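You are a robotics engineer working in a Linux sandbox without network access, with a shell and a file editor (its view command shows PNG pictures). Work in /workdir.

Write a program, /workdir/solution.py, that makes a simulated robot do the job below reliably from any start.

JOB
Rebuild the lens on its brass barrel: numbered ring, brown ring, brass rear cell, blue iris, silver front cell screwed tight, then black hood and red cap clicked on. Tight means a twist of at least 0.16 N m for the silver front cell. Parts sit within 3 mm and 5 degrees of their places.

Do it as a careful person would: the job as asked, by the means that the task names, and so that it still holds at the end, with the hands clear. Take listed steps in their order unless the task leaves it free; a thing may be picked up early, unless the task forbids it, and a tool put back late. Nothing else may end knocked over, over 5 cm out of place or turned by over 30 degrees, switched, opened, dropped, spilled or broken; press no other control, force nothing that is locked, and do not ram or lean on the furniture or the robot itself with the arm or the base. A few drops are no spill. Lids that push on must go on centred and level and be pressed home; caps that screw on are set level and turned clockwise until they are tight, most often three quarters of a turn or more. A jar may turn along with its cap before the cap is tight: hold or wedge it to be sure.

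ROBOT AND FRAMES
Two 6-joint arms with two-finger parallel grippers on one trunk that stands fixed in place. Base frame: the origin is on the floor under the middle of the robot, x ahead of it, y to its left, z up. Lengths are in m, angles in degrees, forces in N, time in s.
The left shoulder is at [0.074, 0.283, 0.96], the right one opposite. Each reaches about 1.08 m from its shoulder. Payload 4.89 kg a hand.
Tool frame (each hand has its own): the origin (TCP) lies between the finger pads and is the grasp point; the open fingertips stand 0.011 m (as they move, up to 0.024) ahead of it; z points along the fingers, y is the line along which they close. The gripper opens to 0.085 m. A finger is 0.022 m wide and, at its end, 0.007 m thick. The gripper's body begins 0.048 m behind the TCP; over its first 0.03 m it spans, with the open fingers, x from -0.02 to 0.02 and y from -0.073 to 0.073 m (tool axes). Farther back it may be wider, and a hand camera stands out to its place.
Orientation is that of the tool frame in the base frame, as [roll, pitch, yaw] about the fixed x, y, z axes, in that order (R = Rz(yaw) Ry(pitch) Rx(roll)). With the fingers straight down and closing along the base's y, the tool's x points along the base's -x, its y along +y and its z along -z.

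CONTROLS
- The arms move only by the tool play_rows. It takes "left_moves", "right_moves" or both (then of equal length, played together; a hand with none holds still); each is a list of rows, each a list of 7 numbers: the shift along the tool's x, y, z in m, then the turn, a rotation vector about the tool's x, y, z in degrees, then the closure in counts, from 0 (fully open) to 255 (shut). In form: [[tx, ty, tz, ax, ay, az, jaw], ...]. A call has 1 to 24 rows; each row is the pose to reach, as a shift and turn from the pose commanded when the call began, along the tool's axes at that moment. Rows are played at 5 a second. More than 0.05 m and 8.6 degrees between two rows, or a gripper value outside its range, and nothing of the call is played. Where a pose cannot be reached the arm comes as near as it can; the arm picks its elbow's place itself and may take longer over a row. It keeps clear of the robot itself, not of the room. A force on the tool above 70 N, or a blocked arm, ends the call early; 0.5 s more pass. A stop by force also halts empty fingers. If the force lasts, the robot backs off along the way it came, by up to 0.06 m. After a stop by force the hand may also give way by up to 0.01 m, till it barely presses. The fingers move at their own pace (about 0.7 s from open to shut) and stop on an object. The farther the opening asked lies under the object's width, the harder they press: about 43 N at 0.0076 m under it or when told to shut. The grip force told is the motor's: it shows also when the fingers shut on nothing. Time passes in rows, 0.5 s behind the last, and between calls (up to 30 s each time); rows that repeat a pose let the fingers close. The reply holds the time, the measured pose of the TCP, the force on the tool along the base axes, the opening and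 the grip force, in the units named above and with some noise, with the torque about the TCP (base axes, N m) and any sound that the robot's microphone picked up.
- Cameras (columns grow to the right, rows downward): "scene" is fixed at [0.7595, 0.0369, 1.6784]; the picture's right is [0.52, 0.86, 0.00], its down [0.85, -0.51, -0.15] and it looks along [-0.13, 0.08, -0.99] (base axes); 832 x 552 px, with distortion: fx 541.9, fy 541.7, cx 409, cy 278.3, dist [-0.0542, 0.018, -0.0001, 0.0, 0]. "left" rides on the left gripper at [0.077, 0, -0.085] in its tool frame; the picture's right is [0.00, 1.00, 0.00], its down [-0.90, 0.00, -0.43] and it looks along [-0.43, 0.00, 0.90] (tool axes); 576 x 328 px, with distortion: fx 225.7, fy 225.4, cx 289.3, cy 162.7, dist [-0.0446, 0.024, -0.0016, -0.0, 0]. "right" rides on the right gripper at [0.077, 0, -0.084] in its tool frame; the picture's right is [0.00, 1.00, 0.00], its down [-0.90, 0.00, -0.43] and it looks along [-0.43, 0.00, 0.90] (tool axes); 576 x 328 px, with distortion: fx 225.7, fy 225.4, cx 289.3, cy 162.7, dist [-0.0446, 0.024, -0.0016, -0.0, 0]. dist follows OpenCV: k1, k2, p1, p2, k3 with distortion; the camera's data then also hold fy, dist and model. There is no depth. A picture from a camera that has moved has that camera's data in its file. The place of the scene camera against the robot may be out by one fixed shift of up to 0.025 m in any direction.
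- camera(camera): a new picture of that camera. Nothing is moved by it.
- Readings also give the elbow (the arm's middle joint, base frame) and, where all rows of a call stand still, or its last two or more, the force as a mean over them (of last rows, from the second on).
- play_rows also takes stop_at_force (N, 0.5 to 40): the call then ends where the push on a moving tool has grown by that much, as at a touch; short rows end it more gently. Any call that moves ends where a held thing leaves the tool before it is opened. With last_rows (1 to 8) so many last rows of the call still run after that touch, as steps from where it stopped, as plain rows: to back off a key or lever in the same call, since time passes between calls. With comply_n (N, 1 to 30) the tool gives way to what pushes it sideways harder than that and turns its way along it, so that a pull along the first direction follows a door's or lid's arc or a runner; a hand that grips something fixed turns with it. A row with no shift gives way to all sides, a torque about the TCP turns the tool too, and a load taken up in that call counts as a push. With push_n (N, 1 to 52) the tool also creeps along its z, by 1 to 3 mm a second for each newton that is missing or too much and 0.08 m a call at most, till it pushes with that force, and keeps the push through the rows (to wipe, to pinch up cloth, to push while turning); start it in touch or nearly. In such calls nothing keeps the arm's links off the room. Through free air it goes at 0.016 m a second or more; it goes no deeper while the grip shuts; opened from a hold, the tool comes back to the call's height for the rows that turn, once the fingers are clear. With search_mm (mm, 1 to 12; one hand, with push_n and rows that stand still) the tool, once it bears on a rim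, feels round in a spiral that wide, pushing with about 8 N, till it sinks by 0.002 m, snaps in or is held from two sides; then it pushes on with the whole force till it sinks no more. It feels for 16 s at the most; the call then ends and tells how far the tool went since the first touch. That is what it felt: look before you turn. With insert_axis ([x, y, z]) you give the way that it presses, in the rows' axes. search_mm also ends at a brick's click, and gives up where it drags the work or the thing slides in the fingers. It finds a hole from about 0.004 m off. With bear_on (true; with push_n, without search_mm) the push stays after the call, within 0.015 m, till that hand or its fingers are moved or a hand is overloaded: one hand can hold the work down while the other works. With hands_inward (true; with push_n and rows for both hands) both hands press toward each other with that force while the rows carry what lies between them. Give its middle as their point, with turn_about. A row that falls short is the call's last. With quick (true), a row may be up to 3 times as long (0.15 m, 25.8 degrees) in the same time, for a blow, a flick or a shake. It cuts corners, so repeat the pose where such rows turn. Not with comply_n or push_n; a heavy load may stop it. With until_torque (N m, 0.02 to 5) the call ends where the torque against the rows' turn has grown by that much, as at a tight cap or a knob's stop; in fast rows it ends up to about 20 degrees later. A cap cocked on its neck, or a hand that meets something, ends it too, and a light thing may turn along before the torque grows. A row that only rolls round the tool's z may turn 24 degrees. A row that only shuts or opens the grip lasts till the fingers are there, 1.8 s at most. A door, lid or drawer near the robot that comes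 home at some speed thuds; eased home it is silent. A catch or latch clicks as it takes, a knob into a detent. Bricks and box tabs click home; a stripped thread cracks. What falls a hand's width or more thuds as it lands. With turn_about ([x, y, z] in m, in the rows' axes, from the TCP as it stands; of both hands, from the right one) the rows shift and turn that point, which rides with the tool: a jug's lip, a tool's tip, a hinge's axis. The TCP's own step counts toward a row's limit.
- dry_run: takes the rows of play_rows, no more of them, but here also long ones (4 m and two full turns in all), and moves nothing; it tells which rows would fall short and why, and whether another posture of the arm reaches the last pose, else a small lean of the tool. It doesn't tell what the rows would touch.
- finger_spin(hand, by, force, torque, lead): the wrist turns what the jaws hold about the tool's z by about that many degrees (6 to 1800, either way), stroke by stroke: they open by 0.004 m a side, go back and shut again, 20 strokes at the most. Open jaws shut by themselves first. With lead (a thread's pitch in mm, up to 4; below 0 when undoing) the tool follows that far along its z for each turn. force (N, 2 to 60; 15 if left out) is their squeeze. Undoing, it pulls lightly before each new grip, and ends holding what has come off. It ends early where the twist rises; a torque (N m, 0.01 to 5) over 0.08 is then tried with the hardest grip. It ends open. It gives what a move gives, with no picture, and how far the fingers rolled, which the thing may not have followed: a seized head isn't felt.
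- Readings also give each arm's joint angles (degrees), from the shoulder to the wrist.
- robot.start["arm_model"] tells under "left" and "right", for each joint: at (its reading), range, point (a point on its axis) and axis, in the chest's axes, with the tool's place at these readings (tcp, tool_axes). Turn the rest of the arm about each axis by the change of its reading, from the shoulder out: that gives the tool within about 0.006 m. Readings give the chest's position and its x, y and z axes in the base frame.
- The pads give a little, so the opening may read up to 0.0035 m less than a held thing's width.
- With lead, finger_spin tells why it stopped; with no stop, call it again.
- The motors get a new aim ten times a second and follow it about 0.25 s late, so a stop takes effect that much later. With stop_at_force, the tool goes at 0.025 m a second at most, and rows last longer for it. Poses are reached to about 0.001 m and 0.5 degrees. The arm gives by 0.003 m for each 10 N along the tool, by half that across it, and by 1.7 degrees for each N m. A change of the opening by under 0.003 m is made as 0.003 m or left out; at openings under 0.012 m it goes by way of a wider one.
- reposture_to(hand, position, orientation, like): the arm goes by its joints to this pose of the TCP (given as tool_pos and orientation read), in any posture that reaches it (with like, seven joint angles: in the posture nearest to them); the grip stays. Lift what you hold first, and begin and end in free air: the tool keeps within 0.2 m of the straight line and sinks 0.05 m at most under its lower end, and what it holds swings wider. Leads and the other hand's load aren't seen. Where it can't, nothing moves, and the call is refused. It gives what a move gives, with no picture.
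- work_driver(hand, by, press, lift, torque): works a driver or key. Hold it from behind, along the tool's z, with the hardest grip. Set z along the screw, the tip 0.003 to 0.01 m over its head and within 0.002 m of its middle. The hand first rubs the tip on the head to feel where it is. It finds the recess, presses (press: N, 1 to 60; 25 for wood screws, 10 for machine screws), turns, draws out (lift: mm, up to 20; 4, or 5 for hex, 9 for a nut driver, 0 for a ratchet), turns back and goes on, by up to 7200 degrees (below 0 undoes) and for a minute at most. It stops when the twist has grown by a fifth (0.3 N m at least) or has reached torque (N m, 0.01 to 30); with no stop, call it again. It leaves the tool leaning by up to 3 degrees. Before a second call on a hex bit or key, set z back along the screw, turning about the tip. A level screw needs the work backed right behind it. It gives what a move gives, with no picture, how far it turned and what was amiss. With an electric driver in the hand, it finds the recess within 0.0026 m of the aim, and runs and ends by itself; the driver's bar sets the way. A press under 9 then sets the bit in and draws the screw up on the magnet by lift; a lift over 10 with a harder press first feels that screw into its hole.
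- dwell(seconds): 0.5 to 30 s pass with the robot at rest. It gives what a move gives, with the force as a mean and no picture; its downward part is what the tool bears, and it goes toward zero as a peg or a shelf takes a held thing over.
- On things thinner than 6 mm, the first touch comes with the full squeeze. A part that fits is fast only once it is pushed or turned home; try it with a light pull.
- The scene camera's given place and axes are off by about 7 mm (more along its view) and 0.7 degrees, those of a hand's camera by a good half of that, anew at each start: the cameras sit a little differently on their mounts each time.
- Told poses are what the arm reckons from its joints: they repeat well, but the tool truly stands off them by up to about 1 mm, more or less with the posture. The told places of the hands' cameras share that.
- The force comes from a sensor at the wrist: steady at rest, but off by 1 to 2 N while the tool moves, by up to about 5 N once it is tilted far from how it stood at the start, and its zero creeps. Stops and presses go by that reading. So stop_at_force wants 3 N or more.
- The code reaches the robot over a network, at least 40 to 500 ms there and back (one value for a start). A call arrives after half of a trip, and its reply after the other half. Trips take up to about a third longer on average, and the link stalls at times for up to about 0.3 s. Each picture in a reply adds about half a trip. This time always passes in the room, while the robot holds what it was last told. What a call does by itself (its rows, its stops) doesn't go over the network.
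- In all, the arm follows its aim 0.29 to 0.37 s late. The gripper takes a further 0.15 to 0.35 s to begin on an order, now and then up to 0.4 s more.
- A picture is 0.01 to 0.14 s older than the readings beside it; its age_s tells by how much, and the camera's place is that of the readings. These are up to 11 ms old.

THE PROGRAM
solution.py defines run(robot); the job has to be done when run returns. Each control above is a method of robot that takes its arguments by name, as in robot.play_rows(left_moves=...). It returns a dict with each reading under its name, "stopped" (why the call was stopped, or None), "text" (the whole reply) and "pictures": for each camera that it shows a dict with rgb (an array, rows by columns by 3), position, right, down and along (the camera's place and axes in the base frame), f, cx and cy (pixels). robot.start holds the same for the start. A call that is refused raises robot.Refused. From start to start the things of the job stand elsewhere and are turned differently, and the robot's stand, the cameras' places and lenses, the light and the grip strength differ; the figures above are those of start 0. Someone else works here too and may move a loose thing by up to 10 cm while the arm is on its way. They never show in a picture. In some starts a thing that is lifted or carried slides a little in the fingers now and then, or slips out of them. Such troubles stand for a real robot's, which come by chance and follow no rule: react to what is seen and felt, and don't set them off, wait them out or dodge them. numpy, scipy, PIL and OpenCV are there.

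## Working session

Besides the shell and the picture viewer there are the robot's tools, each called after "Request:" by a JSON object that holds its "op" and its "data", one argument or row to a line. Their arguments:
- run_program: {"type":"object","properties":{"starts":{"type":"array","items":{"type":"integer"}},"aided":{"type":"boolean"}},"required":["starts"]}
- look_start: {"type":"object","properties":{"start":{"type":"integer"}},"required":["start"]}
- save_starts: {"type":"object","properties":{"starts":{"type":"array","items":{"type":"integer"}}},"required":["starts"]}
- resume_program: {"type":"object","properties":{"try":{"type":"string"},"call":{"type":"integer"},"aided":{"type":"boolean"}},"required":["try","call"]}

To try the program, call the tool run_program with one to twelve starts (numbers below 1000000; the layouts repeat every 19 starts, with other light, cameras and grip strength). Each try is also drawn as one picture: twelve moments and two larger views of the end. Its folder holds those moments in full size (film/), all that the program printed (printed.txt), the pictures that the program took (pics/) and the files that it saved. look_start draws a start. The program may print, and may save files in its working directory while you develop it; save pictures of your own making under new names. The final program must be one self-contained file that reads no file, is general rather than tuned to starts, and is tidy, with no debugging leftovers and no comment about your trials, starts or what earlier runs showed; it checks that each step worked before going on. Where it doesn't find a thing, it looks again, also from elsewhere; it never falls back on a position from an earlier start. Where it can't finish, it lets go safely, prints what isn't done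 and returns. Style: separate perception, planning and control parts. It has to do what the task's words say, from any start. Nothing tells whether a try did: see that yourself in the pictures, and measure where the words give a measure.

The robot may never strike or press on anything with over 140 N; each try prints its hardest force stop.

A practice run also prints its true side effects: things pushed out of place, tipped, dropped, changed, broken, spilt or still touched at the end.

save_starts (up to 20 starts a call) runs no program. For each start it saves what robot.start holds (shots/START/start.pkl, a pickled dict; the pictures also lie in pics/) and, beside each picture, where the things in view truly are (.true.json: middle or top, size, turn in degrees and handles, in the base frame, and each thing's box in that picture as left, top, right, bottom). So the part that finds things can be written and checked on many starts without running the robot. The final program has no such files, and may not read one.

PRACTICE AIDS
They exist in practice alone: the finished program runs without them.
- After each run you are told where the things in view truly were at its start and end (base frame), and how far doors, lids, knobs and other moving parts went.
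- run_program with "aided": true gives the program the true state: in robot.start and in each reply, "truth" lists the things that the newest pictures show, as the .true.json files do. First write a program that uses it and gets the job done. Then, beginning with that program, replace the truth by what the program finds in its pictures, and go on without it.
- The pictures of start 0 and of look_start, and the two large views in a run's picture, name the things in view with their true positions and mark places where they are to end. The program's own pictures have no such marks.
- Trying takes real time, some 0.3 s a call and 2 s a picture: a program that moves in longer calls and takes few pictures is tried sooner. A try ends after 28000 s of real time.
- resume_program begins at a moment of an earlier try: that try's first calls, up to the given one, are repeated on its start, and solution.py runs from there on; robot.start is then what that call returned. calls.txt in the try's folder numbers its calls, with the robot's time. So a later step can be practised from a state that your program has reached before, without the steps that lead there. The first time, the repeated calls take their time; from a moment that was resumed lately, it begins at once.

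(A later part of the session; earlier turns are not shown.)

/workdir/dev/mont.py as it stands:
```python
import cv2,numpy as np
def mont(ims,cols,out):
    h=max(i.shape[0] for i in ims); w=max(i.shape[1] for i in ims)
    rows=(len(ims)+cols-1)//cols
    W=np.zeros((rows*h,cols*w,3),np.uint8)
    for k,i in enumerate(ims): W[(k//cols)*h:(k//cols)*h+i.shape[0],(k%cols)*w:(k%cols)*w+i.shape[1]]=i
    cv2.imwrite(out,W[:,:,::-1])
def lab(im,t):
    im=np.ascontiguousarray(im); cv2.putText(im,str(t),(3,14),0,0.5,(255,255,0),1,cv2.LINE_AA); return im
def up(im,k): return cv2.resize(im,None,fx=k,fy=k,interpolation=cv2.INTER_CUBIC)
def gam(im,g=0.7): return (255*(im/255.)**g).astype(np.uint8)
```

```bash
cd /workdir; cat dev/wrap.py dev/lib.py dev/show.sh; ls runs shots | head -80
```

```text
# ======================= DEV WRAPPER =======================
import pickle as _pk, time as _tm, traceback as _tb
_LOG = dict(calls=[], pics=[], fits=[])
_NAMES = dict(zip([p.name for p in PARTS], ['numbered aperture ring','brown focus ring','brass rear cell','blue iris','silver front cell','short black hood','red slip cap']))
class _Proxy:
    def __init__(s, robot):
        s.r = robot; s.start = robot.start; s.Refused = robot.Refused; s.n = 0; s.last = robot.start; s.truth = {}; s.told = {}
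    def __getattr__(s, name):
        def call(**kw):
            r = getattr(s.r, name)(**kw); s.n += 1
            for t in r.get('truth') or []:
                if t['name'] in _NAMES.values():
                    s.truth[t['name']] = t
            if name == 'camera':
                p = dict(r['pictures'][kw['camera']]); p['rgb'] = cv2.imencode('.png', p['rgb'])[1]
                _LOG['pics'].append(dict(n=s.n, cam=kw['camera'], pic=p, truth=r.get('truth'), state={k: v for k, v in s.last.items() if k not in ('pictures', 'text', 'truth')}))
                print(f'   #{s.n} camera {kw["camera"]} pic {len(_LOG["pics"])-1}')
            else:
                s.last = r
                h = 'left' if 'left_moves' in kw or kw.get('hand') == 'left' else 'right'
                o = {k: v for k, v in kw.items() if 'moves' not in k}
                m = kw.get(h + '_moves', [[0] * 7])
                ex = [l for l in r['text'].split('\n') if not any(k in l for k in ('tool_pos','orientation:','wrist_force','moment:','grip_width','grasp_force','joint angles','elbow:','chest','time_s','joints allow','right_mean','left_mean','stopped in'))]
                print(f'   #{s.n} t{r["time_s"]:.0f} {h[0]} {len(m)}x{np.round(np.array(m[-1][:3])*1e3,1).tolist()}{np.round(m[-1][3:]).astype(int).tolist()} {o or ""} ->', np.round(np.array(r[h+'_tool_pos'])*1e3,1).tolist(), r[h+'_orientation'], 'F', r[h+'_wrist_force'], 'M', r[h+'_moment'], 'w', round(r[h+'_grip_width']*1e3,1), r[h+'_grasp_force'], (r['stopped'] or '')[:150], ex or '')
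            return r
        return call
def _fmt(v):
    if isinstance(v, np.ndarray): return str(np.round(v * 1e3, 2).tolist())
    if isinstance(v, Sighting): return f'S({_fmt(v.foot)} lean {v.lean:.1f} m {v.match:.2f})'
    if isinstance(v, Pose): return f'P({_fmt(v.position)} y{v.yaw:.0f} t{v.tilt:.0f})'
    if isinstance(v, (Shape, Part)): return v.name
    if isinstance(v, Arm): return v.side
    if isinstance(v, (View, Job)): return type(v).__name__
    if isinstance(v, (tuple, list)): return '(' + ','.join(map(_fmt, v)) + ')'
    if isinstance(v, float): return f'{v:.4g}'
    return str(v)
def _spy(f, name, before=False):
    def g(*a, **k):
        if before: print(f' > {name}', _fmt(a[1:]))
        t0 = _tm.process_time(); r = f(*a, **k)
        tr = ''
        sh = [x for x in a if isinstance(x, Shape)]
        if sh and _NAMES.get(sh[0].name) in _P.truth:
            t = _P.truth[_NAMES[sh[0].name]]; tr = f'  TRUTH {t["centre"]} z {t["foot_top_z"]} tilt {t["tilt"]}'
        if not before: _LOG['fits'].append(dict(name=name, pic=len(_LOG['pics']) - 1, shape=sh and sh[0].name, args=[x for x in a if isinstance(x, np.ndarray)], mount=getattr(a[0], '_mount', None), res=getattr(r, '__dict__', None)))
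        if not before or r is not None: print(f' < {name}', '' if before else _fmt(a[1:3]), '=', _fmt(r), f'({_tm.process_time()-t0:.1f}s)', tr)
        return r
    return g
for _n in ('find_shape', 'find_held', 'calibrate', 'find_fallen'):
    if _n in globals(): globals()[_n] = _spy(globals()[_n], _n)
for _n, _f in list(vars(Job).items()):
    if callable(_f) and _n not in ('__init__', 'posts', 'clutter_in', 'reaches_barrel', 'hints', 'use', 'run', 'park') and not _n.startswith('_'):
        setattr(Job, _n, _spy(_f, _n, True))
_remount = View.remount
def _rm(self, mount): self._mount = np.array(mount); _remount(self, mount)
View.remount = _rm
_run = run
def run(robot):
    global _P
    _P = _Proxy(robot)
    try:
        _run(_P)
    except Exception:
        print(_tb.format_exc())
    finally:
        _pk.dump(_LOG, open('log.pkl', 'wb'))
import sys,json,pickle,time,glob; sys.path.insert(0,'/workdir/dev')
exec("\n".join(open(f'/workdir/src/{n}.py').read() for n in ('a_model','b_perception','c_planning')))
from mont import *
np.set_printoptions(precision=2,suppress=True,linewidth=200)
NAMES=dict(zip([p.name for p in PARTS], ['numbered aperture ring','brown focus ring','brass rear cell','blue iris','silver front cell','short black hood','red slip cap']))
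SHAPES={p.name:p.shape for p in PARTS}; SHAPES[BARREL.name]=BARREL
def load(run):
    L=pickle.load(open(glob.glob(f'/workdir/runs/{run}*')[0]+'/log.pkl','rb'))
    for p in L['pics']: p['pic']['rgb']=cv2.imdecode(p['pic']['rgb'],1)
    return L
def tool(p):
    s=p['state']; h=p['cam']
    return np.array(s[h+'_tool_pos']), Rotation.from_euler('xyz',s[h+'_orientation'],degrees=True).as_matrix()
#!/bin/bash
# show.sh RUN FROM TO : calls FROM..TO compactly
f=$(ls -d /workdir/runs/$1*)/printed.txt
awk -v a="$2" -v b="$3" '/^   #/{n=substr($1,2)+0} n>=a && n<=b' $f | grep -v -e plan_grasp -e look_at -e '[<>] locate' -e gap_to_seat -e ' camera ' | sed -e "s/{'stop_at_force': \([0-9]*\)}/sf\1/" -e 's/ (\(left\|right\) hand): the force on the tool changed.*//' -e 's/ (0\.[0-9]s)//' -e 's/, /,/g' -e 's/^ *//' -e 's/\[0.0,0.0,0.0\]//' | cut -c1-${4:-230}
runs:
002_start0
003_start0
004_start0
005_start0
006_start0
007_start0
010_start0
011_start0
012_start0
012_start4
012_start5
012_start9

shots:
0
1
10
11
12
13
14
15
16
17
18
19
2
20
21
22
23
24
25
26
27
28
29
3
30
31
32
33
34
35
36
37
38
39
4
40
41
42
43
44
45
46
47
48
49
5
50
51
52
53
54
55
56
6
7
8
9
```

```bash
cd /workdir && ls runs/012_start9 runs/012_start9/film; dev/show.sh 012_start9 60 200 | head -120
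```

```text
runs/012_start9:
calls.txt
film
film.png
log.pkl
pics
printed.txt
solution.py

runs/012_start9/film:
00_0s.png
01_17s.png
02_38s.png
03_52s.png
04_75s.png
05_93s.png
06_116s.png
07_139s.png
08_165s.png
09_185s.png
10_212s.png
11_230s.png
#60 t132 l 11x[0.0,0.0,12.0][0,0,0,118] sf4 -> [642.9,42.2,793.6] [-180.0,-0.2,158.1] F [-0.4,-0.1,0.9] M [0.06,-0.07,0.0] w 45.6 0.2 stopped in row 7
< feel_top  = 0.03193 
> fit (brown ring)
> take (brown ring)
#61 t134 l 4x[0.3,-0.0,-78.1][0,0,0,118]  -> [642.9,42.3,871.8] [-180.0,-0.2,158.1] F [-0.5,-0.4,-0.2] M [0.09,-0.07,-0.02] w 45.6 0.1  
#62 t136 l 7x[-160.7,-25.6,10.1][0,0,2,2]  -> [783.0,-40.8,860.3] [180.0,0.1,156.8] F [-0.7,-0.1,0.3] M [0.03,-0.09,0.0] w 84.3 0.0  
< find_shape (brown ring,[782.43,-41.44,740.12]) = S([782.87,-42.02,740.12] lean 0.0 m 0.92)   TRUTH [0.783,-0.042,0.75] z [0.74,0.76] tilt 0
> note (brown ring,[782.87,-42.02,740.12])
> pick (brown ring,P([782.87,-42.02,761.78] y-69 t0))
#64 t139 l 8x[-0.5,-0.6,14.5][0,0,45,49]  -> [783.0,-41.6,846.5] [-179.9,0.1,111.5] F [-0.3,-0.3,0.5] M [0.07,-0.04,0.0] w 68.3 0.1  
#65 t142 l 11x[-0.1,-0.1,49.7][0,0,0,49] sf6 -> [783.2,-41.6,796.9] [-179.9,0.1,111.6] F [-0.3,-0.4,0.7] M [0.1,-0.05,0.01] w 68.3 0.0  
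< find_shape (brown ring,[782.87,-42.02,740.12]) = S([783.18,-42.01,740.12] lean 0.0 m 0.90)   TRUTH [0.783,-0.042,0.75] z [0.74,0.76] tilt 0
#67 t147 l 13x[-0.2,0.2,35.0][0,0,0,49] sf5 -> [783.5,-41.8,761.6] [-179.9,0.1,111.6] F [-0.2,-0.1,0.8] M [0.04,-0.03,0.01] w 68.3 0.0  
> grip (brown ring,[783.18,-42.01,740.12])
#68 t149 l 2x[0,0,0,255]  -> [783.5,-41.7,761.7] [180.0,0.0,111.6] F [-0.5,-0.3,0.4] M [0.04,-0.07,0.0] w 56.0 37.8  
> set_on (brown ring)
#69 t151 l 4x[0.2,0.4,-88.0][0,0,0,255]  -> [783.5,-41.6,849.4] [180.0,0.0,111.6] F [-0.4,-0.1,-1.0] M [0.05,-0.07,-0.02] w 56.0 37.9  
#70 t154 l 8x[129.8,-99.3,-0.1][0,0,-47,255]  -> [643.5,43.0,849.3] [-180.0,0.1,158.2] F [0.2,-0.6,-0.1] M [0.13,0.01,0.0] w 56.0 37.6  
> check_hold (brown ring)
< find_shape (brown ring,[643.69,42.92,827.72]) = S([643.22,43.23,828.3] lean 0.0 m 0.85)   TRUTH [0.643,0.043,0.838] z [0.828,0.847] tilt 0
< find_held (brown ring,[643.69,42.92,827.72]) = S([643.58,43.19,827.88] lean 0.9 m 0.82)   TRUTH [0.643,0.043,0.838] z [0.828,0.847] tilt 0
#72 t156 l 6x[0.2,-0.2,19.9][0,0,0,255] sf4 -> [643.7,42.5,830.4] [-180.0,0.1,158.1] F [-0.6,-0.3,0.5] M [0.06,-0.09,0.01] w 56.0 37.1  
#73 t162 l 24x[-0.1,0.0,28.0][0,0,0,255] sf4 -> [643.8,42.3,802.2] [-180.0,0.1,158.1] F [-0.3,-0.3,0.2] M [0.08,-0.04,0.01] w 56.0 38.1  
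#74 t165 l 11x[0.1,-0.0,12.0][0,0,0,255] sf4 -> [643.6,42.6,793.5] [-180.0,0.1,158.1] F [0.1,-0.4,0.6] M [0.08,0.0,0.01] w 56.0 37.6 stopped in row 11
#75 t167 l 2x[0,0,0,49]  -> [643.6,42.6,793.5] [-180.0,0.1,158.1] F [-0.1,-0.2,0.5] M [0.06,-0.02,0.01] w 68.9 0.0  
> feel_top (0.042,0.052,0.008)
#76 t168 l 3x[-0.1,-0.0,-31.0][0,0,0,49]  -> [643.4,42.4,824.6] [-180.0,0.1,158.2] F [-0.5,-0.1,-0.3] M [0.05,-0.08,-0.03] w 68.9 0.1  
#77 t170 l 2x[0.1,-0.1,-5.8][0,0,0,130]  -> [643.5,42.5,830.1] [-180.0,0.1,158.1] F [-0.5,-0.3,-0.5] M [0.06,-0.08,-0.03] w 42.0 0.2  
#78 t173 l 6x[0.0,-0.0,12.0][0,0,0,130] sf4 -> [643.3,42.4,817.8] [-180.0,0.1,158.1] F [-0.1,-0.1,0.4] M [0.05,-0.02,0.01] w 42.0 0.0  
#79 t175 l 11x[0.0,0.0,12.0][0,0,0,130] sf4 -> [643.2,42.3,813.8] [-180.0,0.0,158.1] F [-0.1,-0.4,0.8] M [0.07,-0.03,0.01] w 42.0 0.0 stopped in row 6
< feel_top  = 0.05154 
> fit (brass rear cell)
> take (brass rear cell)
#80 t176 l 4x[0.0,-0.0,-68.5][0,0,0,130]  -> [643.2,42.5,882.8] [-180.0,0.1,158.2] F [-0.3,-0.3,-0.4] M [0.06,-0.06,-0.03] w 42.0 0.1  
#81 t180 l 13x[263.9,301.0,-197.7][0,0,-39,130]  -> [509.9,419.7,1079.5] [180.0,-0.1,-162.8] F [-0.4,-0.9,0.2] M [0.15,-0.06,-0.01] w 42.0 0.0  
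#82 t185 r 19x[-264.3,380.7,218.1][0,0,-27,2]  -> [875.3,-133.7,860.5] [179.9,-0.1,-169.6] F [0.7,0.2,0.0] M [-0.03,0.11,0.02] w 84.3 0.0  
< find_shape (brass rear cell,[875.51,-133.75,740.12]) = S([875.62,-134.65,740.12] lean 0.0 m 0.99)   TRUTH [0.876,-0.135,0.749] z [0.74,0.759] tilt 0
> note (brass rear cell,[875.62,-134.65,740.12])
> pick (brass rear cell,P([875.62,-134.65,773.58] y25 t0))
#84 t187 r 4x[-0.0,-0.9,7.8][0,0,-15,151]  -> [876.1,-134.5,853.3] [179.8,-0.1,-154.8] F [-0.4,-0.7,0.3] M [0.1,-0.07,0.02] w 35.3 0.1  
#85 t190 r 10x[0.1,-0.0,44.6][0,0,0,151] sf6 -> [875.6,-134.2,808.3] [179.8,-0.1,-154.8] F [0.6,-0.6,0.3] M [0.1,0.08,0.02] w 35.3 0.0  
< find_shape (brass rear cell,[875.62,-134.65,740.12]) = S([875.21,-134.7,740.12] lean 0.0 m 1.00)   TRUTH [0.876,-0.135,0.749] z [0.74,0.759] tilt 0
#87 t194 r 13x[0.4,-0.0,34.9][0,0,0,151] sf5 -> [875.2,-135.5,773.5] [-179.8,0.1,-154.8] F [0.0,0.0,-0.3] M [0.0,0.0,0.02] w 35.3 0.1  
> grip (brass rear cell,[875.21,-134.7,740.12])
#88 t196 r 2x[0,0,0,255]  -> [875.2,-135.5,773.6] [-179.8,0.1,-154.3] F [-0.3,-0.4,-0.5] M [0.05,-0.05,0.02] w 21.6 37.7  
> set_on (brass rear cell)
#89 t198 r 4x[0.4,-0.7,-80.5][0,0,0,255]  -> [875.0,-135.2,854.4] [-179.8,0.1,-154.3] F [0.1,0.1,-1.0] M [-0.01,0.02,0.01] w 21.6 37.4  
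#90 t200 r 11x[132.0,260.8,-0.4][0,0,-2,255]  -> [722.7,-18.8,853.9] [-179.8,0.3,-152.6] F [0.3,-0.4,-0.9] M [0.07,0.04,0.01] w 0.0 29.3 stopped in row 7 (right hand): the held thing left the tool; the commanded pose is now the me
brass rear cell: stopped in row 7 (right hand): the held thing left the tool; the commanded pose is now the measured one
> recover (brass rear cell)
> fit (brass rear cell)
> take (brass rear cell)
#91 t201 r 2x[-0.1,-0.1,-20.1][0,0,0,255]  -> [722.0,-18.6,873.9] [-179.8,0.3,-152.6] F [0.0,0.0,-1.1] M [0.0,0.02,-0.01] w 0.0 29.2  
#92 t203 r 5x[-0.1,-0.1,12.8][0,0,21,2]  -> [723.0,-19.1,861.3] [-180.0,0.1,-173.6] F [0.6,-0.4,-0.5] M [0.07,0.09,0.02] w 84.8 0.1  
< find_shape (brass rear cell,[722.7,-18.8,740.12]) = None   TRUTH [0.77,-0.11,0.751] z [0.739,0.763] tilt 90
#94 t206 r 6x[-0.3,-0.2,-130.0][0,0,0,2]  -> [722.6,-19.1,991.1] [-180.0,0.1,-173.6] F [0.3,-0.3,-0.7] M [0.05,0.06,0.0] w 84.8 0.0  
#95 t207 r 2x[0.1,0.3,0.1][0,0,0,2]  -> [722.7,-19.1,991.1] [-180.0,0.1,-173.6] F [0.3,-0.2,-0.6] M [0.03,0.05,0.0] w 84.8 0.1  
< find_shape (brass rear cell,[722.7,-18.8,740.12]) = None   TRUTH [0.77,-0.11,0.751] z [0.739,0.763] tilt 90
> scene_view ()
#97 t212 r 13x[255.0,-375.4,-89.0][0,0,24,2]  -> [509.7,-419.1,1080.1] [-179.9,0.1,162.6] F [0.4,-0.1,-0.5] M [0.03,0.06,0.0] w 84.8 0.1  
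< scene_view  = View 
< find_shape (brass rear cell,[643.37,42.5,740.12]) = None   TRUTH [0.77,-0.11,0.751] z [0.739,0.763] tilt 90
brass rear cell: it was not found
> recover (brass rear cell)
#99 t214 r 2x[0,0,0,2]  -> [509.7,-419.2,1080.1] [-179.9,0.1,162.6] F [0.2,0.1,-0.5] M [-0.01,0.04,0.0] w 84.8 0.1  
> fit (brass rear cell)
> take (brass rear cell)
#100 t218 r 18x[-83.3,446.2,218.7][0,0,-24,2]  -> [722.5,-17.8,860.7] [180.0,-0.1,-174.0] F [-0.2,-0.5,0.0] M [0.07,-0.02,0.02] w 84.8 0.0  
< find_shape (brass rear cell,[722.7,-18.8,740.12]) = None   TRUTH [0.77,-0.11,0.751] z [0.739,0.763] tilt 90
#102 t221 r 6x[0.1,0.7,-130.2][0,0,0,2]  -> [722.4,-18.2,991.6] [180.0,-0.1,-174.0] F [0.6,-0.1,0.0] M [0.02,0.07,-0.01] w 84.8 0.1  
#103 t222 r 2x[-0.1,-0.9,0.2][0,0,0,2]  -> [722.5,-18.2,991.5] [180.0,-0.1,-174.0] F [0.2,-0.5,0.0] M [0.08,0.01,0.0] w 84.8 0.1  
< find_shape (brass rear cell,[722.7,-18.8,740.12]) = None   TRUTH [0.77,-0.11,0.751] z [0.739,0.763] tilt 90
> scene_view ()
#105 t227 r 13x[254.3,-376.2,-88.6][0,0,23,2]  -> [511.2,-420.5,1079.4] [-180.0,-0.1,162.6] F [0.1,-0.4,0.1] M [0.06,0.03,0.02] w 84.8 0.1  
< scene_view  = View 
< find_shape (brass rear cell,[643.37,42.5,740.12]) = None   TRUTH [0.77,-0.11,0.751] z [0.739,0.763] tilt 90
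brass rear cell: it was not found
> recover (brass rear cell)
#107 t229 r 2x[0,0,0,2]  -> [511.2,-420.4,1079.5] [-180.0,-0.1,162.7] F [0.0,-0.6,0.1] M [0.09,0.0,0.0] w 84.8 0.1  
#108 t230 r 2x[0.3,0.1,-0.2][0,0,0,2]  -> [511.2,-420.4,1079.5] [-180.0,-0.1,162.7] F [0.1,-0.7,0.1] M [0.1,0.03,0.01] w 84.8 0.1  
Not done: brass rear cell,blue iris,silver front cell,black hood,red cap
```

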